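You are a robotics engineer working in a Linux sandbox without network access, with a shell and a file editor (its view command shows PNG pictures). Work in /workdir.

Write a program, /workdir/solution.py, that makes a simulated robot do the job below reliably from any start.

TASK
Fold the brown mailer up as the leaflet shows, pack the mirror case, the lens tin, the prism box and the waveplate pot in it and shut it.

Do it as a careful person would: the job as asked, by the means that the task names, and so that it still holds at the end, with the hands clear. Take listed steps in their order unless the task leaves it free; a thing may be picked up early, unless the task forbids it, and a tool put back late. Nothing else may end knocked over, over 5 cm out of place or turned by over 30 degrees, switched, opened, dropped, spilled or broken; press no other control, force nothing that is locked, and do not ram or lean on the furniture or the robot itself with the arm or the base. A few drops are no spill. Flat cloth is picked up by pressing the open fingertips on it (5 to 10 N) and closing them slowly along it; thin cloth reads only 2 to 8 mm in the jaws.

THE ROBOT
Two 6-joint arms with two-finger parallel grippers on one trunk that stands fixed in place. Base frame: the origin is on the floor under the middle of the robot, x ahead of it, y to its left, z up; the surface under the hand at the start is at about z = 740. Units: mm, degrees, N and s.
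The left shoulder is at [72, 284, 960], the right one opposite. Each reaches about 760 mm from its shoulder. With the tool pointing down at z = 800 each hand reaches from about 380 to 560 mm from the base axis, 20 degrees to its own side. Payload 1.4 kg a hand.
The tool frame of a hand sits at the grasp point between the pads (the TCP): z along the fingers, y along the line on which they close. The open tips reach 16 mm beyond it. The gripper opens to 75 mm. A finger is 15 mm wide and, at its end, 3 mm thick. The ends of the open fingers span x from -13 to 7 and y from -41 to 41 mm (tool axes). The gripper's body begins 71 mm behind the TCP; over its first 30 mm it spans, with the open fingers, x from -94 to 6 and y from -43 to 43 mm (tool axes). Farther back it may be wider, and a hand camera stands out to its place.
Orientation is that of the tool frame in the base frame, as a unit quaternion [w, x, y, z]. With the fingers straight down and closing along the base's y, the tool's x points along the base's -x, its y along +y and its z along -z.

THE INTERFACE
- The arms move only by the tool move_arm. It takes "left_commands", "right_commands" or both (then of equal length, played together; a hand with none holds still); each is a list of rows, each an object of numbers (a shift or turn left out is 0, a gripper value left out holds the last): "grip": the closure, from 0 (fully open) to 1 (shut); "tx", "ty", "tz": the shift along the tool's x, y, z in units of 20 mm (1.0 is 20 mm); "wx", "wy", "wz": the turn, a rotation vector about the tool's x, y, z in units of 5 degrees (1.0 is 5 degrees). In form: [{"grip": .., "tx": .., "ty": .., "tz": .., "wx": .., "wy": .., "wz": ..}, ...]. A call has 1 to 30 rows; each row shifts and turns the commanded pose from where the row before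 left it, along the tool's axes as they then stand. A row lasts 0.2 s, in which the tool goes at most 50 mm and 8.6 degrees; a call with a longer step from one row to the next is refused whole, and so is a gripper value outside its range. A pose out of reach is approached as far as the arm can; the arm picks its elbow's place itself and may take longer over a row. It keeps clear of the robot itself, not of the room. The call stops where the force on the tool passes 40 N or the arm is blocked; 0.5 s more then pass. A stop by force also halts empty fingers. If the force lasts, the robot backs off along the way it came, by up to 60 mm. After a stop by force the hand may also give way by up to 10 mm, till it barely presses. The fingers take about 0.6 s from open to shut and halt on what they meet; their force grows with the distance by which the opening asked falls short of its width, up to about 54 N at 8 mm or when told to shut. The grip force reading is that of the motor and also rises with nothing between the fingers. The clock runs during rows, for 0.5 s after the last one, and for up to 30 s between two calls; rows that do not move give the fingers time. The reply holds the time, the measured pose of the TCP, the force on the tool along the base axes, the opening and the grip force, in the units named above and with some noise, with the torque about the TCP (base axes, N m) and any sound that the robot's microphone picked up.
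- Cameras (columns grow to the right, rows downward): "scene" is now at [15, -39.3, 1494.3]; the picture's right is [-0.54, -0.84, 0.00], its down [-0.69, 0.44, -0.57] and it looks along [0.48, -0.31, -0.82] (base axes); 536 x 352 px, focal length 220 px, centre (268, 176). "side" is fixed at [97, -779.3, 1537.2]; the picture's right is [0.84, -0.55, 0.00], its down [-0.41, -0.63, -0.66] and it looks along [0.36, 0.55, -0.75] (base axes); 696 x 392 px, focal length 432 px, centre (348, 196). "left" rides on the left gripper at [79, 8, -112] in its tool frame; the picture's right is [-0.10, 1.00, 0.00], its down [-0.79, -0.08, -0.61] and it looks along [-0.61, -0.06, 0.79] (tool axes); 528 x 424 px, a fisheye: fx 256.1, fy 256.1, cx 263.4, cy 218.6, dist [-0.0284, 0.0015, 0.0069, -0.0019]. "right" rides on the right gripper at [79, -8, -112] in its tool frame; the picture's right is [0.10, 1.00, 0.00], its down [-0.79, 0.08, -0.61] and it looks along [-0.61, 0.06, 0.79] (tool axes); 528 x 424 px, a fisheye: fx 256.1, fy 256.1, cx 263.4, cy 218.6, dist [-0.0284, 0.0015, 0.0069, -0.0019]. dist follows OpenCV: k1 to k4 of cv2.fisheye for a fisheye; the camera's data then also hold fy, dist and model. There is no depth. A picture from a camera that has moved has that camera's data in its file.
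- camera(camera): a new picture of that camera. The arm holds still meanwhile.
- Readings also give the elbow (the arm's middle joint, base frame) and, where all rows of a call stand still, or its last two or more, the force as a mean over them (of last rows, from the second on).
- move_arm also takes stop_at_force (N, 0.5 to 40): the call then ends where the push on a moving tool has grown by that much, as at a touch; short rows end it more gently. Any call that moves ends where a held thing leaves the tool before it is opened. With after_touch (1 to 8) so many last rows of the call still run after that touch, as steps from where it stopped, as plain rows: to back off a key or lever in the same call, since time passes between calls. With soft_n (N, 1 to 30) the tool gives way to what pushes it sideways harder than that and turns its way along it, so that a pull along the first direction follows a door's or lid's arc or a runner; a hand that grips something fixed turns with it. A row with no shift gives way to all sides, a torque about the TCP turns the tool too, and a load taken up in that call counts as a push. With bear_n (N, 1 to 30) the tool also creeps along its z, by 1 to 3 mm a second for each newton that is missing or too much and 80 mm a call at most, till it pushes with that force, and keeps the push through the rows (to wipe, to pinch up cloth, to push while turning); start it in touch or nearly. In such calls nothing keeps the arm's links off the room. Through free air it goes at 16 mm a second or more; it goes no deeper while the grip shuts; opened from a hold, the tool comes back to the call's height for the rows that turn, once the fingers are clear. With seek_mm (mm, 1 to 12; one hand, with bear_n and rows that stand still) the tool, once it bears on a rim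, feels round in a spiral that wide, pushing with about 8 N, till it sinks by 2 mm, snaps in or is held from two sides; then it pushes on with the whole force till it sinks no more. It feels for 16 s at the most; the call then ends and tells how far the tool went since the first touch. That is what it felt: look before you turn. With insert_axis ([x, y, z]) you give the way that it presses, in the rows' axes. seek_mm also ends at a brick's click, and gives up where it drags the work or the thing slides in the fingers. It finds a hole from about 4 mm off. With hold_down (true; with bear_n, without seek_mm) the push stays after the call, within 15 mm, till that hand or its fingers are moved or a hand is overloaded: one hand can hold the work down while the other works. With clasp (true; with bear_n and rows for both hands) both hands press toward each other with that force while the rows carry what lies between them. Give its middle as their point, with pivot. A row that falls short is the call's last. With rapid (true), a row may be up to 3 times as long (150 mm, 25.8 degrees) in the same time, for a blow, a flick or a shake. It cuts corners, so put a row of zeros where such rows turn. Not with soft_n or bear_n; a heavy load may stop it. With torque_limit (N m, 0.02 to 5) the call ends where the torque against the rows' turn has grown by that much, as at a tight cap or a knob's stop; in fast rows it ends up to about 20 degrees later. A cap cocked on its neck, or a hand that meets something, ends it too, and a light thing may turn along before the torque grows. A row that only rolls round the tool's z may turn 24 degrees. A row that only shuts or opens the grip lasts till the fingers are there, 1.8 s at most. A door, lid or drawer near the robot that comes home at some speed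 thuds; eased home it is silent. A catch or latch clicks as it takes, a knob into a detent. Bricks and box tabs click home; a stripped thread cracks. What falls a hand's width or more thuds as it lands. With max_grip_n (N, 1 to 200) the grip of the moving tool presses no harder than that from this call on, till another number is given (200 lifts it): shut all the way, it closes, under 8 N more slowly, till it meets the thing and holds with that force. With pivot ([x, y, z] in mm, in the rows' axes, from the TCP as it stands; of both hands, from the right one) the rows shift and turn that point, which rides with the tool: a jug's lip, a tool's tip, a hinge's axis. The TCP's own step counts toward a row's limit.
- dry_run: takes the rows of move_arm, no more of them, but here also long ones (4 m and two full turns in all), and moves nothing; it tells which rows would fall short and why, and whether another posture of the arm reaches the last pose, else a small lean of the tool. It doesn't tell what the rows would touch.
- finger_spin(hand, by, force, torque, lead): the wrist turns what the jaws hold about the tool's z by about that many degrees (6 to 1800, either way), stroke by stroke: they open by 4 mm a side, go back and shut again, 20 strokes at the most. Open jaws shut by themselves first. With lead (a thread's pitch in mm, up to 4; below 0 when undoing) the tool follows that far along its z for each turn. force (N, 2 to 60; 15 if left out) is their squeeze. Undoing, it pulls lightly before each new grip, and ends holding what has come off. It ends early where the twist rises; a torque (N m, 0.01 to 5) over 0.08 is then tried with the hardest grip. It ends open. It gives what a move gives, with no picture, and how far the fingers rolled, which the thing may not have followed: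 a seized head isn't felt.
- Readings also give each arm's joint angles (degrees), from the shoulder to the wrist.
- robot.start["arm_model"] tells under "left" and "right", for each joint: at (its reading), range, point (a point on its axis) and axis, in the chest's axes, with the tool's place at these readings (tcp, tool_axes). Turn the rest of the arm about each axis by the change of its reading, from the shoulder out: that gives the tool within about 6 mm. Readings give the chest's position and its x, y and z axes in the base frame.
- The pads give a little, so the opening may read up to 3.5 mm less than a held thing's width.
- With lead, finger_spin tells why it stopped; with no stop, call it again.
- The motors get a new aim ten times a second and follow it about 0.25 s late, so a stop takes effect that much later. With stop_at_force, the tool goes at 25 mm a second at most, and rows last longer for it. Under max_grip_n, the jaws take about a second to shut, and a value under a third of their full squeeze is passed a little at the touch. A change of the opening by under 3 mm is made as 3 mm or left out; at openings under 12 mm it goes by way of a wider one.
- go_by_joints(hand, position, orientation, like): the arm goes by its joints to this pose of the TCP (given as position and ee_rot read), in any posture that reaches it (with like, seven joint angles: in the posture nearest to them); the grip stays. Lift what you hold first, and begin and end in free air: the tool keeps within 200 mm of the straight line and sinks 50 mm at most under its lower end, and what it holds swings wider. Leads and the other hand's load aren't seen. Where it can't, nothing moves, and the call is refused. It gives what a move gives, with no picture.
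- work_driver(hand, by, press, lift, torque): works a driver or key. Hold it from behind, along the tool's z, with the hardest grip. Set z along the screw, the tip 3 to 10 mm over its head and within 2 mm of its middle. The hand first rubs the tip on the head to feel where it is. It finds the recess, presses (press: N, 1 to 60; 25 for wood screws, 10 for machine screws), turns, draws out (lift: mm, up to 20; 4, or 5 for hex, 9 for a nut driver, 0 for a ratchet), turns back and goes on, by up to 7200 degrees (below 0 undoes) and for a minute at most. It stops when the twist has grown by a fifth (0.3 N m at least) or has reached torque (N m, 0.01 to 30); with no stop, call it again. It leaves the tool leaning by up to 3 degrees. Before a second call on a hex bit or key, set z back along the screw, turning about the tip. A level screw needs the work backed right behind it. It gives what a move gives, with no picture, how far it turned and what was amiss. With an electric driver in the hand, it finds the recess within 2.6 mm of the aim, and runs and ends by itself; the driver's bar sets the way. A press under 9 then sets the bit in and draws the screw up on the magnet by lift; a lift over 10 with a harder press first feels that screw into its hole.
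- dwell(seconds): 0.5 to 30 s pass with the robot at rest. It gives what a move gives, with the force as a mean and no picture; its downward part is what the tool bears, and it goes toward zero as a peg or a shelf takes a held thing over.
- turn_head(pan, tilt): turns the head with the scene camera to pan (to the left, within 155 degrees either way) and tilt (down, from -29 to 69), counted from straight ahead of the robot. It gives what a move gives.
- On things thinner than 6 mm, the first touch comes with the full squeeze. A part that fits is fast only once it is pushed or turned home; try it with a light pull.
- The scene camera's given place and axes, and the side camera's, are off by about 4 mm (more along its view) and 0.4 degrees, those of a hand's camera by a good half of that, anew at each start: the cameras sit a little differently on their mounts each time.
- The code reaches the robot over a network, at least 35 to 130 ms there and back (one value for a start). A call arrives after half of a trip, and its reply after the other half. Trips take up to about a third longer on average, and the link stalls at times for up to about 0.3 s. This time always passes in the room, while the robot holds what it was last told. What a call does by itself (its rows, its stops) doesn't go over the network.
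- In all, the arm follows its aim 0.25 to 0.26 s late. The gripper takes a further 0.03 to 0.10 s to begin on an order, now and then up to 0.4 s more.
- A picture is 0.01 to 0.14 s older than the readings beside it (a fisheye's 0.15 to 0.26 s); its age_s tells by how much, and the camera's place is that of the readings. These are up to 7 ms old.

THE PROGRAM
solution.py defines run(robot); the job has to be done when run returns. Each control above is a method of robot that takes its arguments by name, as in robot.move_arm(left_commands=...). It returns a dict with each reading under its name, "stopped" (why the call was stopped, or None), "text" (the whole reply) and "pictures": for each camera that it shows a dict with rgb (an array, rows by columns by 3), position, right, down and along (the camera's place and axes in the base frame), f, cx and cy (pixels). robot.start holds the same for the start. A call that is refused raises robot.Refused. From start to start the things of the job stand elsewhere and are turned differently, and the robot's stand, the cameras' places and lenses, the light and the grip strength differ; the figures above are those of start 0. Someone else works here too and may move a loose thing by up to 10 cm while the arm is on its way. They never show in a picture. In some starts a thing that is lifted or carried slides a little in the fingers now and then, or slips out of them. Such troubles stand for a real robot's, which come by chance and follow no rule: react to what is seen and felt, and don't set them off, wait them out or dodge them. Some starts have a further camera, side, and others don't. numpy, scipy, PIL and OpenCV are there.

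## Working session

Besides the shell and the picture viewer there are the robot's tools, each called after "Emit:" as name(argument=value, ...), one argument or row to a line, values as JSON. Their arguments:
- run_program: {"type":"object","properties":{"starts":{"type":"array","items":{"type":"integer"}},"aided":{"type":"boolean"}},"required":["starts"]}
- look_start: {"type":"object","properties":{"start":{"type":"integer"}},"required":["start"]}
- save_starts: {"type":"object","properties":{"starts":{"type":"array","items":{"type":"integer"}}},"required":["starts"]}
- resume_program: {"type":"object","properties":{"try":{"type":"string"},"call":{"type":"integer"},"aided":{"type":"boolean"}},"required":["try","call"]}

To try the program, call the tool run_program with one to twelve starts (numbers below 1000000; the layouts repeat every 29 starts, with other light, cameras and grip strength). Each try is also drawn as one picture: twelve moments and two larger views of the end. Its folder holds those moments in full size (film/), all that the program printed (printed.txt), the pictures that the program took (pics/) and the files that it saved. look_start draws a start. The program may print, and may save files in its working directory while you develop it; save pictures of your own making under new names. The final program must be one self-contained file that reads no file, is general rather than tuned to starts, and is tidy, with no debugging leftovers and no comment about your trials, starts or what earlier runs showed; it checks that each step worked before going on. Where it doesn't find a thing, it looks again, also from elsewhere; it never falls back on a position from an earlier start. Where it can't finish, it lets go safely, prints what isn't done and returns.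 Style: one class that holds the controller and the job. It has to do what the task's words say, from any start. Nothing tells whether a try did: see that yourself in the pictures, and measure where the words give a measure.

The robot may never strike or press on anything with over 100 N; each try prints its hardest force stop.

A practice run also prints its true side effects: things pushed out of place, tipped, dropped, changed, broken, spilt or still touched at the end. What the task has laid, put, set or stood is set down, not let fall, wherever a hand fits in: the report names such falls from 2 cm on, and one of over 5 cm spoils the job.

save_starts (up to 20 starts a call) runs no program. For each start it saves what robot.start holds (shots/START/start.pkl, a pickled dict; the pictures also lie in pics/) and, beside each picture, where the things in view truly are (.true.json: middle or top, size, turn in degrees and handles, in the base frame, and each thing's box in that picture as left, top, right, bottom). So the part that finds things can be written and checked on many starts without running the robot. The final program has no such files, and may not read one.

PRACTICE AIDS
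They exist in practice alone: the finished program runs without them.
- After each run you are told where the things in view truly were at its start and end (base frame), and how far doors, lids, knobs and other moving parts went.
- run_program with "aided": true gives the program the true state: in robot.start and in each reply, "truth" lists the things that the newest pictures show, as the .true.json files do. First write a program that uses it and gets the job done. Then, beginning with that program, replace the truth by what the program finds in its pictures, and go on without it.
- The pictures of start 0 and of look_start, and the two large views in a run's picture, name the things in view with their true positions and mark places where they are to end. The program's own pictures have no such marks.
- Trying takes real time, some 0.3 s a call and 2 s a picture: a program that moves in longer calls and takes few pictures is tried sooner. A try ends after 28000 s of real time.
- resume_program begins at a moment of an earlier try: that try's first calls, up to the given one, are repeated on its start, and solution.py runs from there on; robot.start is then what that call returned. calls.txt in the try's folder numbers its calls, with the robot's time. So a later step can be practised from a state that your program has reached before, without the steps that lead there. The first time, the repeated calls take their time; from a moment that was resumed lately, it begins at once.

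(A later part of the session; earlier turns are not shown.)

Emit:
run_program(
  starts=[350,360,361,362,363,364,365,366,367,368,369],
)

```text
start 350: the program ran to its end; ended at 1016 s after 490 calls; force stops 0; side effects: none; picture: runs/101_start350/film.png
truly, at the start (base frame, mm): brown mailer middle [284.0, -136.0, 741.0], turned -103.0 degrees; mirror case middle [463.0, 261.0, 749.0], turned 135.0 degrees; brown mailer inside top [288.0, -137.0, 743.0], turned -103.0 degrees; lens tin middle [436.0, 147.0, 749.0], turned -37.0 degrees; prism box middle [272.0, -500.0, 749.0], turned 2.0 degrees; waveplate pot middle [523.0, -392.0, 749.0], turned -74.0 degrees; brown mailer left front ear middle [221.0, 18.0, 741.0], turned to -0.0 degrees (shut 90.0, open 0.0); brown mailer left outer wall middle [316.0, 0.0, 741.0], turned to 0.0 degrees (shut 90.0, open 0.0); brown mailer left wall top middle [325.0, 34.0, 741.0], turned to 0.0 degrees (shut 90.0, open 0.0); brown mailer left inner wall middle [333.0, 67.0, 741.0], turned to 0.0 degrees (shut 90.0, open 0.0); brown mailer right outer wall middle [252.0, -272.0, 741.0], turned to 0.0 degrees (shut 90.0, open 0.0); brown mailer right wall top middle [244.0, -306.0, 741.0], turned to 0.0 degrees (shut 90.0, open 0.0); brown mailer right back ear middle [347.0, -290.0, 741.0], turned to 0.0 degrees (shut 90.0, open 0.0); brown mailer right inner wall middle [236.0, -340.0, 741.0], turned to 0.0 degrees (shut 90.0, open 0.0); brown mailer left back ear middle [409.0, -27.0, 741.0], turned to 0.0 degrees (shut 90.0, open 0.0); brown mailer front wall middle [189.0, -113.0, 741.0], turned to 0.0 degrees (shut 90.0, open 0.0)
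truly, at the end (base frame, mm): brown mailer middle [382.0, 2.0, 741.0], turned -89.0 degrees; mirror case middle [419.0, -29.0, 752.0], turned -179.0 degrees; brown mailer inside top [386.0, 2.0, 743.0], turned -89.0 degrees; lens tin middle [422.0, 31.0, 752.0], turned -13.0 degrees; prism box middle [364.0, 34.0, 752.0], turned 2.0 degrees; waveplate pot middle [360.0, -30.0, 752.0], turned -61.0 degrees; brown mailer left wall top middle [381.0, 107.0, 805.0], turned to 82.5 degrees (shut 90.0, open 0.0); brown mailer right wall top middle [384.0, -104.0, 805.0], turned to 88.5 degrees (shut 90.0, open 0.0); brown mailer left front ear middle [344.0, 106.0, 772.0], turned to 89.6 degrees (shut 90.0, open 0.0); brown mailer right front ear middle [347.0, -104.0, 772.0], turned to 89.6 degrees (shut 90.0, open 0.0); brown mailer left outer wall middle [380.0, 110.0, 773.0], turned to 89.6 degrees (shut 90.0, open 0.0); brown mailer right outer wall middle [384.0, -107.0, 773.0], turned to 89.6 degrees (shut 90.0, open 0.0); brown mailer left inner wall middle [381.0, 103.0, 774.0], turned to 96.8 degrees (shut 90.0, open 0.0)
truly, parts that move: brown mailer left front ear turns from 90 (shut) to 0 (open) degrees: -0 at the start, -19.6 to 152.6 on the way, 89.6 at the end; brown mailer left outer wall turns from 90 (shut) to 0 (open) degrees: 0 at the start, 0 to 90.4 on the way, 89.6 at the end; brown mailer left wall top turns from 90 (shut) to 0 (open) degrees: 0 at the start, -0.7 to 98 on the way, 82.5 at the end; brown mailer left inner wall turns from 90 (shut) to 0 (open) degrees: 0 at the start, -0.1 to 109.9 on the way, 96.8 at the end; brown mailer right outer wall turns from 90 (shut) to 0 (open) degrees: 0 at the start, 0 to 90.4 on the way, 89.6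 at the end; brown mailer right wall top turns from 90 (shut) to 0 (open) degrees: 0 at the start, -1.2 to 98.2 on the way, 88.5 at the end; brown mailer right back ear turns from 90 (shut) to 0 (open) degrees: 0 at the start, -28.7 to 145.3 on the way, 89.6 at the end; brown mailer right inner wall turns from 90 (shut) to 0 (open) degrees: 0 at the start, -1.2 to 107.8 on the way, 90.8 at the end
The mailer is folded, packed and shut.

start 360: the program ran to its end; ended at 1041 s after 527 calls; force stops 0; side effects: none; picture: runs/101_start360/film.png
truly, at the start (base frame, mm): brown mailer middle [439.0, 67.0, 741.0], turned -72.0 degrees; mirror case middle [642.0, 506.0, 749.0], turned 175.0 degrees; brown mailer inside top [443.0, 68.0, 743.0], turned -72.0 degrees; lens tin middle [539.0, 325.0, 749.0], turned 98.0 degrees; prism box middle [532.0, -348.0, 749.0], turned 117.0 degrees; waveplate pot middle [330.0, -178.0, 749.0], turned -56.0 degrees; brown mailer front wall middle [346.0, 36.0, 741.0], turned to 0.0 degrees (shut 90.0, open 0.0); brown mailer right front ear middle [390.0, -91.0, 741.0], turned to -0.0 degrees (shut 90.0, open 0.0); brown mailer left front ear middle [305.0, 165.0, 741.0], turned to -0.0 degrees (shut 90.0, open 0.0); brown mailer right outer wall middle [483.0, -66.0, 741.0], turned to 0.0 degrees (shut 90.0, open 0.0); brown mailer right wall top middle [494.0, -99.0, 741.0], turned to 0.0 degrees (shut 90.0, open 0.0); brown mailer left inner wall middle [374.0, 266.0, 741.0], turned to 0.0 degrees (shut 90.0, open 0.0); brown mailer right inner wall middle [505.0, -132.0, 741.0], turned to 0.0 degrees (shut 90.0, open 0.0); brown mailer left wall top middle [384.0, 233.0, 741.0], turned to 0.0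 degrees (shut 90.0, open 0.0); brown mailer left outer wall middle [395.0, 200.0, 741.0], turned to 0.0 degrees (shut 90.0, open 0.0); brown mailer back wall middle [532.0, 98.0, 741.0], turned to -0.0 degrees (shut 90.0, open 0.0)
truly, at the end (base frame, mm): brown mailer middle [390.0, 0.0, 741.0], turned -90.0 degrees; mirror case middle [428.0, -33.0, 752.0], turned -179.0 degrees; brown mailer inside top [394.0, 0.0, 743.0], turned -90.0 degrees; lens tin middle [430.0, 30.0, 752.0], turned 86.0 degrees; prism box middle [369.0, 32.0, 752.0], turned -179.0 degrees; waveplate pot middle [365.0, -31.0, 752.0], turned -78.0 degrees; brown mailer left wall top middle [391.0, 105.0, 805.0], turned to 89.1 degrees (shut 90.0, open 0.0); brown mailer right wall top middle [389.0, -106.0, 805.0], turned to 83.7 degrees (shut 90.0, open 0.0); brown mailer left front ear middle [354.0, 105.0, 772.0], turned to 89.6 degrees (shut 90.0, open 0.0); brown mailer right front ear middle [352.0, -105.0, 772.0], turned to 89.6 degrees (shut 90.0, open 0.0); brown mailer left outer wall middle [391.0, 108.0, 773.0], turned to 89.6 degrees (shut 90.0, open 0.0); brown mailer right outer wall middle [389.0, -109.0, 773.0], turned to 89.6 degrees (shut 90.0, open 0.0)
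truly, parts that move: brown mailer front wall turns from 90 (shut) to 0 (open) degrees: 0 at the start, -0.1 to 145.2 on the way, 89.2 at the end; brown mailer right front ear turns from 90 (shut) to 0 (open) degrees: -0 at the start, -24.6 to 149.5 on the way, 89.6 at the end; brown mailer left front ear turns from 90 (shut) to 0 (open) degrees: -0 at the start, -24.6 to 155.2 on the way, 89.6 at the end; brown mailer right outer wall turns from 90 (shut) to 0 (open) degrees: 0 at the start, 0 to 90.4 on the way, 89.6 at the end; brown mailer right wall top turns from 90 (shut) to 0 (open) degrees: 0 at the start, 0 to 98 on the way, 83.7 at the end; brown mailer left inner wall turns from 90 (shut) to 0 (open) degrees: 0 at the start, -1.6 to 104.8 on the way, 90.3 at the end; brown mailer right inner wall turns from 90 (shut) to 0 (open) degrees: 0 at the start, 0 to 108.1 on the way, 95.6 at the end; brown mailer left wall top turns from 90 (shut) to 0 (open) degrees: 0 at the start, -1.6 to 98.2 on the way, 89.1 at the end
Trying to clear the table: the lens tin is not in the fingers
The mailer is folded, packed and shut.

start 361: the program ran to its end; ended at 999 s after 491 calls; force stops 0; side effects: none; picture: runs/101_start361/film.png
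truly, at the start (base frame, mm): brown mailer middle [471.0, -135.0, 741.0], turned -110.0 degrees; mirror case middle [508.0, 185.0, 749.0], turned 147.0 degrees; brown mailer inside top [475.0, -137.0, 743.0], turned -110.0 degrees; lens tin middle [411.0, 215.0, 749.0], turned -9.0 degrees; prism box middle [419.0, -436.0, 749.0], turned 35.0 degrees; waveplate pot middle [568.0, -432.0, 749.0], turned 151.0 degrees; brown mailer left front ear middle [426.0, 24.0, 741.0], turned to -0.0 degrees (shut 90.0, open 0.0); brown mailer right front ear middle [334.0, -229.0, 741.0], turned to -0.0 degrees (shut 90.0, open 0.0); brown mailer right outer wall middle [423.0, -267.0, 741.0], turned to 0.0 degrees (shut 90.0, open 0.0); brown mailer right wall top middle [411.0, -300.0, 741.0], turned to 0.0 degrees (shut 90.0, open 0.0); brown mailer front wall middle [379.0, -102.0, 741.0], turned to 0.0 degrees (shut 90.0, open 0.0); brown mailer right inner wall middle [400.0, -332.0, 741.0], turned to 0.0 degrees (shut 90.0, open 0.0); brown mailer left outer wall middle [518.0, -4.0, 741.0], turned to 0.0 degrees (shut 90.0, open 0.0); brown mailer left wall top middle [530.0, 29.0, 741.0], turned to 0.0 degrees (shut 90.0, open 0.0); brown mailer left inner wall middle [542.0, 61.0, 741.0], turned to 0.0 degrees (shut 90.0, open 0.0); brown mailer right back ear middle [516.0, -295.0, 741.0], turned to 0.0 degrees (shut 90.0, open 0.0)
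truly, at the end (base frame, mm): brown mailer middle [382.0, -1.0, 741.0], turned -90.0 degrees; mirror case middle [416.0, -33.0, 752.0], turned -179.0 degrees; brown mailer inside top [386.0, -1.0, 743.0], turned -90.0 degrees; lens tin middle [419.0, 29.0, 752.0], turned 5.0 degrees; prism box middle [361.0, 34.0, 752.0], turned 1.0 degrees; waveplate pot middle [357.0, -29.0, 752.0], turned 167.0 degrees; brown mailer left wall top middle [381.0, 105.0, 805.0], turned to 81.3 degrees (shut 90.0, open 0.0); brown mailer right wall top middle [383.0, -106.0, 804.0], turned to 94.3 degrees (shut 90.0, open 0.0); brown mailer left front ear middle [344.0, 104.0, 772.0], turned to 89.6 degrees (shut 90.0, open 0.0); brown mailer right front ear middle [346.0, -106.0, 772.0], turned to 89.6 degrees (shut 90.0, open 0.0); brown mailer left outer wall middle [381.0, 108.0, 773.0], turned to 89.6 degrees (shut 90.0, open 0.0); brown mailer right outer wall middle [383.0, -109.0, 773.0], turned to 89.6 degrees (shut 90.0, open 0.0); brown mailer left inner wall middle [381.0, 101.0, 774.0], turned to 98.0 degrees (shut 90.0, open 0.0)
truly, parts that move: brown mailer left front ear turns from 90 (shut) to 0 (open) degrees: -0 at the start, -23.7 to 156.1 on the way, 89.6 at the end; brown mailer right front ear turns from 90 (shut) to 0 (open) degrees: -0 at the start, -23.7 to 154.7 on the way, 89.6 at the end; brown mailer right outer wall turns from 90 (shut) to 0 (open) degrees: 0 at the start, 0 to 90.4 on the way, 89.6 at the end; brown mailer right wall top turns from 90 (shut) to 0 (open) degrees: 0 at the start, -1.6 to 98.2 on the way, 94.3 at the end; brown mailer front wall turns from 90 (shut) to 0 (open) degrees: 0 at the start, -0.1 to 144.9 on the way, 89.2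 at the end; brown mailer right inner wall turns from 90 (shut) to 0 (open) degrees: 0 at the start, -1.6 to 104.6 on the way, 85.1 at the end; brown mailer left outer wall turns from 90 (shut) to 0 (open) degrees: 0 at the start, 0 to 90.4 on the way, 89.6 at the end; brown mailer left wall top turns from 90 (shut) to 0 (open) degrees: 0 at the start, 0 to 98 on the way, 81.3 at the end
The mailer is folded, packed and shut.

start 362: the program ran to its end; ended at 968 s after 476 calls; force stops 0; side effects: none; picture: runs/101_start362/film.png
truly, at the start (base frame, mm): brown mailer middle [361.0, -73.0, 741.0], turned -87.0 degrees; mirror case middle [383.0, 287.0, 749.0], turned 171.0 degrees; brown mailer inside top [365.0, -73.0, 743.0], turned -87.0 degrees; lens tin middle [254.0, 229.0, 749.0], turned -18.0 degrees; prism box middle [434.0, -528.0, 749.0], turned -136.0 degrees; waveplate pot middle [348.0, -389.0, 749.0], turned -166.0 degrees; brown mailer left wall top middle [353.0, 102.0, 741.0], turned to 0.0 degrees (shut 90.0, open 0.0); brown mailer left outer wall middle [354.0, 67.0, 741.0], turned to 0.0 degrees (shut 90.0, open 0.0); brown mailer right front ear middle [270.0, -212.0, 741.0], turned to -0.0 degrees (shut 90.0, open 0.0); brown mailer left inner wall middle [351.0, 136.0, 741.0], turned to 0.0 degrees (shut 90.0, open 0.0); brown mailer right wall top middle [369.0, -248.0, 741.0], turned to 0.0 degrees (shut 90.0, open 0.0); brown mailer right outer wall middle [367.0, -213.0, 741.0], turned to 0.0 degrees (shut 90.0, open 0.0); brown mailer right inner wall middle [371.0, -282.0, 741.0], turned to 0.0 degrees (shut 90.0, open 0.0); brown mailer left front ear middle [258.0, 57.0, 741.0], turned to -0.0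 degrees (shut 90.0, open 0.0); brown mailer left back ear middle [451.0, 66.0, 741.0], turned to 0.0 degrees (shut 90.0, open 0.0); brown mailer right back ear middle [464.0, -203.0, 741.0], turned to 0.0 degrees (shut 90.0, open 0.0)
truly, at the end (base frame, mm): brown mailer middle [382.0, -1.0, 741.0], turned -90.0 degrees; mirror case middle [419.0, -32.0, 752.0], turned 179.0 degrees; brown mailer inside top [386.0, -1.0, 743.0], turned -90.0 degrees; lens tin middle [421.0, 29.0, 752.0], turned 61.0 degrees; prism box middle [360.0, 32.0, 752.0], turned -180.0 degrees; waveplate pot middle [361.0, -32.0, 752.0], turned -148.0 degrees; brown mailer left wall top middle [382.0, 104.0, 805.0], turned to 84.6 degrees (shut 90.0, open 0.0); brown mailer right wall top middle [381.0, -107.0, 805.0], turned to 90.1 degrees (shut 90.0, open 0.0); brown mailer left front ear middle [345.0, 104.0, 772.0], turned to 89.6 degrees (shut 90.0, open 0.0); brown mailer right front ear middle [344.0, -106.0, 772.0], turned to 89.6 degrees (shut 90.0, open 0.0); brown mailer right outer wall middle [381.0, -110.0, 773.0], turned to 89.6 degrees (shut 90.0, open 0.0); brown mailer left outer wall middle [382.0, 107.0, 773.0], turned to 89.6 degrees (shut 90.0, open 0.0); brown mailer left inner wall middle [382.0, 100.0, 774.0], turned to 94.7 degrees (shut 90.0, open 0.0); brown mailer right inner wall middle [381.0, -103.0, 773.0], turned to 89.2 degrees (shut 90.0, open 0.0)
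truly, parts that move: brown mailer left wall top turns from 90 (shut) to 0 (open) degrees: 0 at the start, -1.2 to 98.2 on the way, 84.6 at the end; brown mailer left outer wall turns from 90 (shut) to 0 (open) degrees: 0 at the start, 0 to 89.8 on the way, 89.6 at the end; brown mailer right front ear turns from 90 (shut) to 0 (open) degrees: -0 at the start, -22.3 to 149.8 on the way, 89.6 at the end; brown mailer left inner wall turns from 90 (shut) to 0 (open) degrees: 0 at the start, -1.2 to 104.8 on the way, 94.7 at the end; brown mailer right wall top turns from 90 (shut) to 0 (open) degrees: 0 at the start, 0 to 98 on the way, 90.1 at the end; brown mailer right outer wall turns from 90 (shut) to 0 (open) degrees: 0 at the start, 0 to 90.3 on the way, 89.6 at the end; brown mailer right inner wall turns from 90 (shut) to 0 (open) degrees: 0 at the start, 0 to 110.9 on the way, 89.2 at the end; brown mailer left front ear turns from 90 (shut) to 0 (open) degrees: -0 at the start, -22.3 to 150.9 on the way, 89.6 at the end
The mailer is folded, packed and shut.

start 363: the program ran to its end; ended at 960 s after 470 calls; force stops 0; side effects: none; picture: runs/101_start363/film.png
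truly, at the start (base frame, mm): brown mailer middle [349.0, 90.0, 741.0], turned -150.0 degrees; mirror case middle [260.0, 483.0, 749.0], turned -171.0 degrees; brown mailer inside top [351.0, 87.0, 743.0], turned -150.0 degrees; lens tin middle [407.0, 419.0, 749.0], turned 56.0 degrees; prism box middle [356.0, -328.0, 749.0], turned 31.0 degrees; waveplate pot middle [327.0, -242.0, 749.0], turned -72.0 degrees; brown mailer right back ear middle [280.0, -60.0, 741.0], turned to 0.0 degrees (shut 90.0, open 0.0); brown mailer left front ear middle [418.0, 241.0, 741.0], turned to -0.0 degrees (shut 90.0, open 0.0); brown mailer right outer wall middle [227.0, 21.0, 741.0], turned to -0.0 degrees (shut 90.0, open 0.0); brown mailer right wall top middle [197.0, 4.0, 741.0], turned to -0.0 degrees (shut 90.0, open 0.0); brown mailer right inner wall middle [167.0, -13.0, 741.0], turned to -0.0 degrees (shut 90.0, open 0.0); brown mailer front wall middle [301.0, 175.0, 741.0], turned to 0.0 degrees (shut 90.0, open 0.0); brown mailer back wall middle [397.0, 5.0, 741.0], turned to -0.0 degrees (shut 90.0, open 0.0); brown mailer right lid wing middle [341.0, -140.0, 741.0], turned to 0.0 degrees (shut 90.0, open 0.0); brown mailer left outer wall middle [471.0, 160.0, 741.0], turned to 0.0 degrees (shut 90.0, open 0.0); brown mailer right front ear middle [184.0, 108.0, 741.0], turned to -0.0 degrees (shut 90.0, open 0.0)
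truly, at the end (base frame, mm): brown mailer middle [380.0, 0.0, 741.0], turned -89.0 degrees; mirror case middle [417.0, -30.0, 752.0], turned 91.0 degrees; brown mailer inside top [384.0, 0.0, 743.0], turned -89.0 degrees; lens tin middle [418.0, 31.0, 752.0], turned 38.0 degrees; prism box middle [359.0, 32.0, 752.0], turned 1.0 degrees; waveplate pot middle [358.0, -31.0, 752.0], turned -82.0 degrees; brown mailer left wall top middle [378.0, 105.0, 804.0], turned to 93.4 degrees (shut 90.0, open 0.0); brown mailer right wall top middle [381.0, -105.0, 804.0], turned to 93.8 degrees (shut 90.0, open 0.0); brown mailer left front ear middle [341.0, 105.0, 772.0], turned to 89.6 degrees (shut 90.0, open 0.0); brown mailer left outer wall middle [378.0, 109.0, 773.0], turned to 89.6 degrees (shut 90.0, open 0.0); brown mailer right outer wall middle [381.0, -108.0, 773.0], turned to 89.6 degrees (shut 90.0, open 0.0); brown mailer left inner wall middle [378.0, 101.0, 773.0], turned to 85.9 degrees (shut 90.0, open 0.0)
truly, parts that move: brown mailer right back ear turns from 90 (shut) to 0 (open) degrees: 0 at the start, -29.4 to 144.2 on the way, 89.6 at the end; brown mailer left front ear turns from 90 (shut) to 0 (open) degrees: -0 at the start, -22.7 to 150.6 on the way, 89.6 at the end; brown mailer right outer wall turns from 90 (shut) to 0 (open) degrees: -0 at the start, -0 to 89.9 on the way, 89.6 at the end; brown mailer right wall top turns from 90 (shut) to 0 (open) degrees: -0 at the start, -1.2 to 98.2 on the way, 93.8 at the end; brown mailer right inner wall turns from 90 (shut) to 0 (open) degrees: -0 at the start, -1.2 to 106.7 on the way, 85.5 at the end; brown mailer front wall turns from 90 (shut) to 0 (open) degrees: 0 at the start, 0 to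 144.6 on the way, 89.2 at the end; brown mailer back wall turns from 90 (shut) to 0 (open) degrees: -0 at the start, -0 to 148.4 on the way, 91.2 at the end; brown mailer right lid wing turns from 90 (shut) to 0 (open) degrees: 0 at the start, -1 to 172 on the way, 94 at the end
The mailer is folded, packed and shut.

start 364: the program ran to its end; ended at 1079 s after 551 calls; force stops 0; side effects: none; picture: runs/101_start364/film.png
truly, at the start (base frame, mm): brown mailer middle [521.0, -100.0, 741.0], turned 131.0 degrees; mirror case middle [517.0, 205.0, 749.0], turned 67.0 degrees; brown mailer inside top [518.0, -103.0, 743.0], turned 131.0 degrees; lens tin middle [419.0, 303.0, 749.0], turned -155.0 degrees; prism box middle [378.0, -418.0, 749.0], turned -179.0 degrees; waveplate pot middle [542.0, -377.0, 749.0], turned -74.0 degrees; brown mailer tuck flap middle [304.0, -289.0, 741.0], turned to -0.0 degrees (shut 90.0, open 0.0); brown mailer left lid wing middle [452.0, -320.0, 741.0], turned to 0.0 degrees (shut 90.0, open 0.0); brown mailer lid middle [374.0, -228.0, 741.0], turned to 0.0 degrees (shut 90.0, open 0.0); brown mailer left back ear middle [537.0, -265.0, 741.0], turned to 0.0 degrees (shut 90.0, open 0.0)
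truly, at the end (base frame, mm): brown mailer middle [383.0, 4.0, 741.0], turned -89.0 degrees; brown mailer inside top [387.0, 4.0, 743.0], turned -89.0 degrees; lens tin middle [421.0, 33.0, 752.0], turned -154.0 degrees; prism box middle [362.0, 36.0, 752.0], turned -178.0 degrees; waveplate pot middle [360.0, -27.0, 752.0], turned -63.0 degrees; brown mailer left wall top middle [381.0, 109.0, 804.0], turned to 93.3 degrees (shut 90.0, open 0.0); brown mailer left front ear middle [344.0, 108.0, 772.0], turned to 89.6 degrees (shut 90.0, open 0.0); brown mailer right wall top middle [385.0, -102.0, 804.0], turned to 94.9 degrees (shut 90.0, open 0.0); brown mailer left outer wall middle [381.0, 112.0, 773.0], turned to 89.6 degrees (shut 90.0, open 0.0); brown mailer left inner wall middle [381.0, 105.0, 773.0], turned to 86.0 degrees (shut 90.0, open 0.0); brown mailer left lid wing middle [381.0, 99.0, 779.0], turned to 94.7 degrees (shut 90.0, open 0.0); brown mailer right outer wall middle [385.0, -105.0, 773.0], turned to 89.6 degrees (shut 90.0, open 0.0)
truly, parts that move: brown mailer tuck flap turns from 90 (shut) to 0 (open) degrees: -0 at the start, -1 to 119.6 on the way, 88.8 at the end; brown mailer left lid wing turns from 90 (shut) to 0 (open) degrees: 0 at the start, -0.8 to 172 on the way, 94.7 at the end; brown mailer lid turns from 90 (shut) to 0 (open) degrees: 0 at the start, -36.9 to 90.9 on the way, 90.8 at the end; brown mailer left back ear turns from 90 (shut) to 0 (open) degrees: 0 at the start, -31.9 to 147.4 on the way, 89.6 at the end; brown mailer right lid wing turns from 90 (shut) to 0 (open) degrees: 0 at the start, -1 to 172 on the way, 94.1 at the end; brown mailer back wall turns from 90 (shut) to 0 (open) degrees: -0 at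 the start, -0.1 to 148.9 on the way, 91.2 at the end; brown mailer right inner wall turns from 90 (shut) to 0 (open) degrees: 0 at the start, -1.5 to 110.6 on the way, 85.5 at the end; brown mailer right wall top turns from 90 (shut) to 0 (open) degrees: 0 at the start, -1.6 to 98.2 on the way, 94.9 at the end
Trying to clear the table: the prism box is not in the fingers
The mailer is folded, packed and shut.

start 365: the program ran to its end; ended at 1028 s after 517 calls; force stops 0; side effects: none; picture: runs/101_start365/film.png
truly, at the start (base frame, mm): brown mailer middle [387.0, -51.0, 741.0], turned -102.0 degrees; mirror case middle [407.0, 279.0, 749.0], turned -20.0 degrees; brown mailer inside top [391.0, -52.0, 743.0], turned -102.0 degrees; lens tin middle [580.0, 131.0, 749.0], turned -86.0 degrees; prism box middle [534.0, -320.0, 749.0], turned -11.0 degrees; waveplate pot middle [546.0, -396.0, 749.0], turned 139.0 degrees; brown mailer left front ear middle [322.0, 102.0, 741.0], turned to -0.0 degrees (shut 90.0, open 0.0); brown mailer left outer wall middle [417.0, 86.0, 741.0], turned to 0.0 degrees (shut 90.0, open 0.0); brown mailer left wall top middle [425.0, 120.0, 741.0], turned to 0.0 degrees (shut 90.0, open 0.0); brown mailer right front ear middle [264.0, -162.0, 741.0], turned to -0.0 degrees (shut 90.0, open 0.0); brown mailer front wall middle [292.0, -30.0, 741.0], turned to 0.0 degrees (shut 90.0, open 0.0); brown mailer left inner wall middle [432.0, 154.0, 741.0], turned to 0.0 degrees (shut 90.0, open 0.0); brown mailer right outer wall middle [357.0, -188.0, 741.0], turned to 0.0 degrees (shut 90.0, open 0.0); brown mailer right wall top middle [350.0, -222.0, 741.0], turned to 0.0 degrees (shut 90.0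, open 0.0); brown mailer right inner wall middle [343.0, -255.0, 741.0], turned to 0.0 degrees (shut 90.0, open 0.0); brown mailer left back ear middle [511.0, 60.0, 741.0], turned to 0.0 degrees (shut 90.0, open 0.0)
truly, at the end (base frame, mm): brown mailer middle [380.0, 1.0, 741.0], turned -90.0 degrees; mirror case middle [416.0, -30.0, 752.0], turned 0.0 degrees; brown mailer inside top [384.0, 1.0, 743.0], turned -90.0 degrees; lens tin middle [417.0, 30.0, 752.0], turned -68.0 degrees; prism box middle [360.0, 35.0, 752.0], turned 1.0 degrees; waveplate pot middle [357.0, -29.0, 752.0], turned 149.0 degrees; brown mailer left wall top middle [380.0, 106.0, 804.0], turned to 93.0 degrees (shut 90.0, open 0.0); brown mailer left front ear middle [343.0, 106.0, 772.0], turned to 89.6 degrees (shut 90.0, open 0.0); brown mailer right wall top middle [381.0, -104.0, 804.0], turned to 94.8 degrees (shut 90.0, open 0.0); brown mailer right front ear middle [344.0, -104.0, 772.0], turned to 89.6 degrees (shut 90.0, open 0.0); brown mailer left outer wall middle [380.0, 110.0, 773.0], turned to 89.6 degrees (shut 90.0, open 0.0); brown mailer right outer wall middle [381.0, -107.0, 773.0], turned to 89.6 degrees (shut 90.0, open 0.0); brown mailer left inner wall middle [380.0, 103.0, 773.0], turned to 86.4 degrees (shut 90.0, open 0.0); brown mailer left lid wing middle [379.0, 96.0, 779.0], turned to 94.8 degrees (shut 90.0, open 0.0)
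truly, parts that move: brown mailer left front ear turns from 90 (shut) to 0 (open) degrees: -0 at the start, -22.4 to 153.5 on the way, 89.6 at the end; brown mailer left outer wall turns from 90 (shut) to 0 (open) degrees: 0 at the start, 0 to 90.1 on the way, 89.6 at the end; brown mailer left wall top turns from 90 (shut) to 0 (open) degrees: 0 at the start, 0 to 98.2 on the way, 93 at the end; brown mailer right front ear turns from 90 (shut) to 0 (open) degrees: -0 at the start, -22.4 to 151.9 on the way, 89.6 at the end; brown mailer front wall turns from 90 (shut) to 0 (open) degrees: 0 at the start, 0 to 144.5 on the way, 89.1 at the end; brown mailer left inner wall turns from 90 (shut) to 0 (open) degrees: 0 at the start, 0 to 107.2 on the way, 86.4 at the end; brown mailer right outer wall turns from 90 (shut) to 0 (open) degrees: 0 at the start, 0 to 90.3 on the way, 89.6 at the end; brown mailer right wall top turns from 90 (shut) to 0 (open) degrees: 0 at the start, -1.6 to 98.1 on the way, 94.8 at the end
The mailer is folded, packed and shut.

start 366: the program ran to its end; ended at 1011 s after 512 calls; force stops 0; side effects: none; picture: runs/101_start366/film.png
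truly, at the start (base frame, mm): brown mailer middle [404.0, -1.0, 741.0], turned -136.0 degrees; mirror case middle [502.0, 282.0, 749.0], turned -100.0 degrees; brown mailer inside top [407.0, -4.0, 743.0], turned -136.0 degrees; lens tin middle [655.0, 394.0, 749.0], turned 68.0 degrees; prism box middle [348.0, -338.0, 749.0], turned -42.0 degrees; waveplate pot middle [549.0, -366.0, 749.0], turned 75.0 degrees; brown mailer right outer wall middle [304.0, -99.0, 741.0], turned to 0.0 degrees (shut 90.0, open 0.0); brown mailer right wall top middle [279.0, -123.0, 741.0], turned to 0.0 degrees (shut 90.0, open 0.0); brown mailer right inner wall middle [254.0, -147.0, 741.0], turned to 0.0 degrees (shut 90.0, open 0.0); brown mailer right back ear middle [375.0, -165.0, 741.0], turned to 0.0 degrees (shut 90.0, open 0.0); brown mailer right front ear middle [240.0, -26.0, 741.0], turned to -0.0 degrees (shut 90.0, open 0.0); brown mailer back wall middle [472.0, -72.0, 741.0], turned to -0.0 degrees (shut 90.0, open 0.0); brown mailer right lid wing middle [454.0, -226.0, 741.0], turned to 0.0 degrees (shut 90.0, open 0.0); brown mailer front wall middle [336.0, 69.0, 741.0], turned to 0.0 degrees (shut 90.0, open 0.0); brown mailer lid middle [540.0, -141.0, 741.0], turned to 0.0 degrees (shut 90.0, open 0.0); brown mailer left outer wall middle [504.0, 96.0, 741.0], turned to 0.0 degrees (shut 90.0, open 0.0)
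truly, at the end (base frame, mm): brown mailer middle [389.0, 2.0, 741.0], turned -90.0 degrees; brown mailer inside top [393.0, 2.0, 743.0], turned -90.0 degrees; lens tin middle [425.0, 31.0, 752.0], turned 59.0 degrees; prism box middle [370.0, 35.0, 752.0], turned 1.0 degrees; waveplate pot middle [368.0, -28.0, 752.0], turned 82.0 degrees; brown mailer left wall top middle [389.0, 107.0, 804.0], turned to 93.4 degrees (shut 90.0, open 0.0); brown mailer right wall top middle [390.0, -104.0, 804.0], turned to 94.9 degrees (shut 90.0, open 0.0); brown mailer right front ear middle [353.0, -104.0, 772.0], turned to 89.6 degrees (shut 90.0, open 0.0); brown mailer left outer wall middle [389.0, 110.0, 773.0], turned to 89.6 degrees (shut 90.0, open 0.0); brown mailer right outer wall middle [390.0, -107.0, 773.0], turned to 89.6 degrees (shut 90.0, open 0.0); brown mailer left inner wall middle [389.0, 103.0, 773.0], turned to 85.9 degrees (shut 90.0, open 0.0)
truly, parts that move: brown mailer right outer wall turns from 90 (shut) to 0 (open) degrees: 0 at the start, 0 to 90 on the way, 89.6 at the end; brown mailer right wall top turns from 90 (shut) to 0 (open) degrees: 0 at the start, -1.6 to 98.2 on the way, 94.9 at the end; brown mailer right inner wall turns from 90 (shut) to 0 (open) degrees: 0 at the start, -1.5 to 110.3 on the way, 85.5 at the end; brown mailer right back ear turns from 90 (shut) to 0 (open) degrees: 0 at the start, -30.3 to 145.3 on the way, 89.6 at the end; brown mailer right front ear turns from 90 (shut) to 0 (open) degrees: -0 at the start, -25.8 to 153.8 on the way, 89.6 at the end; brown mailer back wall turns from 90 (shut) to 0 (open) degrees: -0 at the start, -0 to 148.6 on the way, 91.2 at the end; brown mailer right lid wing turns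 from 90 (shut) to 0 (open) degrees: 0 at the start, -0.3 to 172 on the way, 94 at the end; brown mailer front wall turns from 90 (shut) to 0 (open) degrees: 0 at the start, 0 to 145.7 on the way, 89.2 at the end
The mailer is folded, packed and shut.

start 367: the program ran to its end; ended at 970 s after 469 calls; force stops 0; side effects: none; picture: runs/101_start367/film.png
truly, at the start (base frame, mm): brown mailer middle [425.0, -120.0, 741.0], turned -41.0 degrees; mirror case middle [375.0, 221.0, 749.0], turned 93.0 degrees; brown mailer inside top [427.0, -117.0, 743.0], turned -41.0 degrees; lens tin middle [273.0, 229.0, 749.0], turned -122.0 degrees; prism box middle [358.0, -388.0, 749.0], turned -140.0 degrees; waveplate pot middle [349.0, -499.0, 749.0], turned -19.0 degrees; brown mailer left inner wall middle [266.0, 16.0, 741.0], turned to 0.0 degrees (shut 90.0, open 0.0); brown mailer left wall top middle [292.0, -6.0, 741.0], turned to 0.0 degrees (shut 90.0, open 0.0); brown mailer left outer wall middle [318.0, -29.0, 741.0], turned to 0.0 degrees (shut 90.0, open 0.0); brown mailer left back ear middle [385.0, 42.0, 741.0], turned to 0.0 degrees (shut 90.0, open 0.0); brown mailer left front ear middle [259.0, -106.0, 741.0], turned to -0.0 degrees (shut 90.0, open 0.0); brown mailer left lid wing middle [461.0, 108.0, 741.0], turned to 0.0 degrees (shut 90.0, open 0.0); brown mailer back wall middle [489.0, -45.0, 741.0], turned to -0.0 degrees (shut 90.0, open 0.0); brown mailer front wall middle [361.0, -194.0, 741.0], turned to 0.0 degrees (shut 90.0, open 0.0); brown mailer lid middle [551.0, 28.0, 741.0], turned to 0.0 degrees (shut 90.0, open 0.0); brown mailer tuck flap middle [612.0, 99.0, 741.0], turned to -0.0 degrees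 (shut 90.0, open 0.0)
truly, at the end (base frame, mm): brown mailer middle [386.0, 1.0, 741.0], turned -90.0 degrees; mirror case middle [420.0, -32.0, 752.0], turned 89.0 degrees; brown mailer inside top [390.0, 1.0, 743.0], turned -90.0 degrees; lens tin middle [424.0, 29.0, 752.0], turned -75.0 degrees; waveplate pot middle [361.0, -31.0, 752.0], turned 15.0 degrees; brown mailer left wall top middle [387.0, 106.0, 805.0], turned to 83.4 degrees (shut 90.0, open 0.0); brown mailer right wall top middle [385.0, -104.0, 804.0], turned to 93.6 degrees (shut 90.0, open 0.0); brown mailer left front ear middle [350.0, 106.0, 772.0], turned to 89.6 degrees (shut 90.0, open 0.0); brown mailer right front ear middle [348.0, -104.0, 772.0], turned to 89.6 degrees (shut 90.0, open 0.0); brown mailer left outer wall middle [387.0, 109.0, 773.0], turned to 89.6 degrees (shut 90.0, open 0.0); brown mailer right outer wall middle [385.0, -108.0, 773.0], turned to 89.6 degrees (shut 90.0, open 0.0)
truly, parts that move: brown mailer left inner wall turns from 90 (shut) to 0 (open) degrees: 0 at the start, -1.2 to 104.1 on the way, 95.9 at the end; brown mailer left wall top turns from 90 (shut) to 0 (open) degrees: 0 at the start, -1.2 to 98.2 on the way, 83.4 at the end; brown mailer left outer wall turns from 90 (shut) to 0 (open) degrees: 0 at the start, 0 to 90.1 on the way, 89.6 at the end; brown mailer left back ear turns from 90 (shut) to 0 (open) degrees: 0 at the start, -27.6 to 146.6 on the way, 89.6 at the end; brown mailer left front ear turns from 90 (shut) to 0 (open) degrees: -0 at the start, -17.9 to 150.5 on the way, 89.6 at the end; brown mailer left lid wing turns from 90 (shut) to 0 (open) degrees: 0 at the start, -0.6 to 172 on the way, 94.8 at the end; brown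 mailer back wall turns from 90 (shut) to 0 (open) degrees: -0 at the start, -0 to 147.4 on the way, 91.2 at the end; brown mailer front wall turns from 90 (shut) to 0 (open) degrees: 0 at the start, 0 to 142.8 on the way, 89.2 at the end
The mailer is folded, packed and shut.

start 368: the program ran to its end; ended at 978 s after 477 calls; force stops 0; side effects: none; picture: runs/101_start368/film.png
truly, at the start (base frame, mm): brown mailer middle [364.0, -62.0, 741.0], turned -54.0 degrees; mirror case middle [394.0, 328.0, 749.0], turned 173.0 degrees; brown mailer inside top [367.0, -60.0, 743.0], turned -54.0 degrees; lens tin middle [286.0, 230.0, 749.0], turned -67.0 degrees; prism box middle [385.0, -384.0, 749.0], turned 19.0 degrees; waveplate pot middle [467.0, -535.0, 749.0], turned 10.0 degrees; brown mailer left outer wall middle [281.0, 51.0, 741.0], turned to 0.0 degrees (shut 90.0, open 0.0); brown mailer left wall top middle [261.0, 79.0, 741.0], turned to 0.0 degrees (shut 90.0, open 0.0); brown mailer left inner wall middle [240.0, 106.0, 741.0], turned to 0.0 degrees (shut 90.0, open 0.0); brown mailer left front ear middle [206.0, -11.0, 741.0], turned to -0.0 degrees (shut 90.0, open 0.0); brown mailer left back ear middle [362.0, 104.0, 741.0], turned to 0.0 degrees (shut 90.0, open 0.0); brown mailer right front ear middle [365.0, -228.0, 741.0], turned to -0.0 degrees (shut 90.0, open 0.0); brown mailer front wall middle [285.0, -120.0, 741.0], turned to 0.0 degrees (shut 90.0, open 0.0); brown mailer back wall middle [443.0, -4.0, 741.0], turned to -0.0 degrees (shut 90.0, open 0.0); brown mailer right outer wall middle [447.0, -175.0, 741.0], turned to 0.0 degrees (shut 90.0, open 0.0); brown mailer right wall top middle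 [467.0, -203.0, 741.0], turned to 0.0 degrees (shut 90.0, open 0.0)
truly, at the end (base frame, mm): brown mailer middle [382.0, 0.0, 741.0], turned -91.0 degrees; mirror case middle [419.0, -31.0, 752.0], turned 180.0 degrees; brown mailer inside top [386.0, 0.0, 743.0], turned -91.0 degrees; lens tin middle [423.0, 29.0, 752.0], turned -20.0 degrees; prism box middle [366.0, 31.0, 752.0], turned 1.0 degrees; waveplate pot middle [354.0, -33.0, 752.0], turned 40.0 degrees; brown mailer left wall top middle [384.0, 105.0, 804.0], turned to 93.5 degrees (shut 90.0, open 0.0); brown mailer right wall top middle [381.0, -105.0, 805.0], turned to 81.0 degrees (shut 90.0, open 0.0); brown mailer left front ear middle [347.0, 106.0, 772.0], turned to 89.6 degrees (shut 90.0, open 0.0); brown mailer right front ear middle [344.0, -104.0, 772.0], turned to 89.6 degrees (shut 90.0, open 0.0); brown mailer left outer wall middle [384.0, 109.0, 773.0], turned to 89.6 degrees (shut 90.0, open 0.0); brown mailer right outer wall middle [381.0, -108.0, 773.0], turned to 89.6 degrees (shut 90.0, open 0.0); brown mailer left inner wall middle [383.0, 102.0, 773.0], turned to 85.8 degrees (shut 90.0, open 0.0)
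truly, parts that move: brown mailer left outer wall turns from 90 (shut) to 0 (open) degrees: 0 at the start, 0 to 89.9 on the way, 89.6 at the end; brown mailer left wall top turns from 90 (shut) to 0 (open) degrees: 0 at the start, -1.2 to 98.2 on the way, 93.5 at the end; brown mailer left inner wall turns from 90 (shut) to 0 (open) degrees: 0 at the start, -1.2 to 109.3 on the way, 85.8 at the end; brown mailer left front ear turns from 90 (shut) to 0 (open) degrees: -0 at the start, -22.4 to 152.2 on the way, 89.6 at the end; brown mailer left back ear turns from 90 (shut) to 0 (open) degrees: 0 at the start, -27.8 to 147 on the way, 89.6 at the end; brown mailer right front ear turns from 90 (shut) to 0 (open) degrees: -0 at the start, -22.4 to 151.5 on the way, 89.6 at the end; brown mailer front wall turns from 90 (shut) to 0 (open) degrees: 0 at the start, 0 to 144.5 on the way, 89.2 at the end; brown mailer back wall turns from 90 (shut) to 0 (open) degrees: -0 at the start, -0 to 147.6 on the way, 91.2 at the end
The mailer is folded, packed and shut.

start 369: the program ran to its end; ended at 1086 s after 549 calls; force stops 0; side effects: none; picture: runs/101_start369/film.png
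truly, at the start (base frame, mm): brown mailer middle [408.0, -152.0, 741.0], turned -72.0 degrees; mirror case middle [411.0, 222.0, 749.0], turned 22.0 degrees; brown mailer inside top [412.0, -151.0, 743.0], turned -72.0 degrees; lens tin middle [597.0, 184.0, 749.0], turned 139.0 degrees; prism box middle [395.0, -542.0, 749.0], turned -140.0 degrees; waveplate pot middle [651.0, -539.0, 749.0], turned 104.0 degrees; brown mailer left inner wall middle [345.0, 48.0, 741.0], turned to 0.0 degrees (shut 90.0, open 0.0); brown mailer left wall top middle [356.0, 15.0, 741.0], turned to 0.0 degrees (shut 90.0, open 0.0); brown mailer left front ear middle [275.0, -52.0, 741.0], turned to -0.0 degrees (shut 90.0, open 0.0); brown mailer left outer wall middle [366.0, -18.0, 741.0], turned to 0.0 degrees (shut 90.0, open 0.0); brown mailer front wall middle [315.0, -181.0, 741.0], turned to 0.0 degrees (shut 90.0, open 0.0); brown mailer right front ear middle [357.0, -310.0, 741.0], turned to -0.0 degrees (shut 90.0, open 0.0); brown mailer left back ear middle [460.0, 6.0, 741.0], turned to 0.0 degrees (shut 90.0, open 0.0); brown mailer right outer wall middle [450.0, -285.0, 741.0], turned to 0.0 degrees (shut 90.0, open 0.0); brown mailer right wall top middle [461.0, -319.0, 741.0], turned to 0.0 degrees (shut 90.0, open 0.0); brown mailer right inner wall middle [471.0, -351.0, 741.0], turned to 0.0 degrees (shut 90.0, open 0.0)
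truly, at the end (base frame, mm): brown mailer middle [381.0, -2.0, 741.0], turned -90.0 degrees; mirror case middle [420.0, -34.0, 752.0], turned 0.0 degrees; brown mailer inside top [385.0, -2.0, 743.0], turned -90.0 degrees; lens tin middle [419.0, 27.0, 752.0], turned 147.0 degrees; prism box middle [365.0, 31.0, 752.0], turned -179.0 degrees; waveplate pot middle [357.0, -33.0, 752.0], turned 125.0 degrees; brown mailer right wall top middle [381.0, -107.0, 804.0], turned to 93.0 degrees (shut 90.0, open 0.0); brown mailer left wall top middle [381.0, 103.0, 804.0], turned to 93.6 degrees (shut 90.0, open 0.0); brown mailer right front ear middle [344.0, -107.0, 772.0], turned to 89.6 degrees (shut 90.0, open 0.0); brown mailer left front ear middle [344.0, 103.0, 772.0], turned to 89.6 degrees (shut 90.0, open 0.0); brown mailer right outer wall middle [381.0, -110.0, 773.0], turned to 89.6 degrees (shut 90.0, open 0.0); brown mailer left outer wall middle [381.0, 107.0, 773.0], turned to 89.6 degrees (shut 90.0, open 0.0); brown mailer right inner wall middle [381.0, -103.0, 773.0], turned to 86.3 degrees (shut 90.0, open 0.0); brown mailer left inner wall middle [381.0, 100.0, 773.0], turned to 85.7 degrees (shut 90.0, open 0.0)
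truly, parts that move: brown mailer left inner wall turns from 90 (shut) to 0 (open) degrees: 0 at the start, -1.5 to 109.2 on the way, 85.7 at the end; brown mailer left wall top turns from 90 (shut) to 0 (open) degrees: 0 at the start, -1.5 to 98.2 on the way, 93.6 at the end; brown mailer left front ear turns from 90 (shut) to 0 (open) degrees: -0 at the start, -24.1 to 150.3 on the way, 89.6 at the end; brown mailer left outer wall turns from 90 (shut) to 0 (open) degrees: 0 at the start, -0.1 to 89.9 on the way, 89.6 at the end; brown mailer front wall turns from 90 (shut) to 0 (open) degrees: 0 at the start, -0.1 to 145.1 on the way, 89.2 at the end; brown mailer right front ear turns from 90 (shut) to 0 (open) degrees: -0 at the start, -24.1 to 152.2 on the way, 89.6 at the end; brown mailer left back ear turns from 90 (shut) to 0 (open) degrees: 0 at the start, -29.4 to 147.5 on the way, 89.6 at the end; brown mailer right outer wall turns from 90 (shut) to 0 (open) degrees: 0 at the start, 0 to 90.4 on the way, 89.6 at the end
Trying to clear the table: the lens tin is not in the fingers
Trying to pack the prism box: stopped in row 4 (right hand): the held thing left the tool; the commanded pose is now the measured one
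The mailer is folded, packed and shut.
```

```bash
cd /workdir && cat tmp/ends.py && python3 tmp/ends.py 101
```

```text
exec(open('/workdir/tmp/lib.py').read())
a,b=[],[]
for run in sorted(glob.glob(f'/workdir/runs/{sys.argv[1]}_*')):
    fs=sorted(glob.glob(run+'/pics/*_left.png'),key=lambda f:int(os.path.basename(f).split('_')[0]))
    for f,o in ((fs[-2],a),(fs[-1],b)):
        im=bright(cv2.imread(f)[...,::-1]).copy(); cv2.putText(im,run[-3:],(8,40),0,1.3,(255,255,0),3); o.append(im)
sheet(a[:5]+b[:5]+a[5:]+b[5:],5,330)
```

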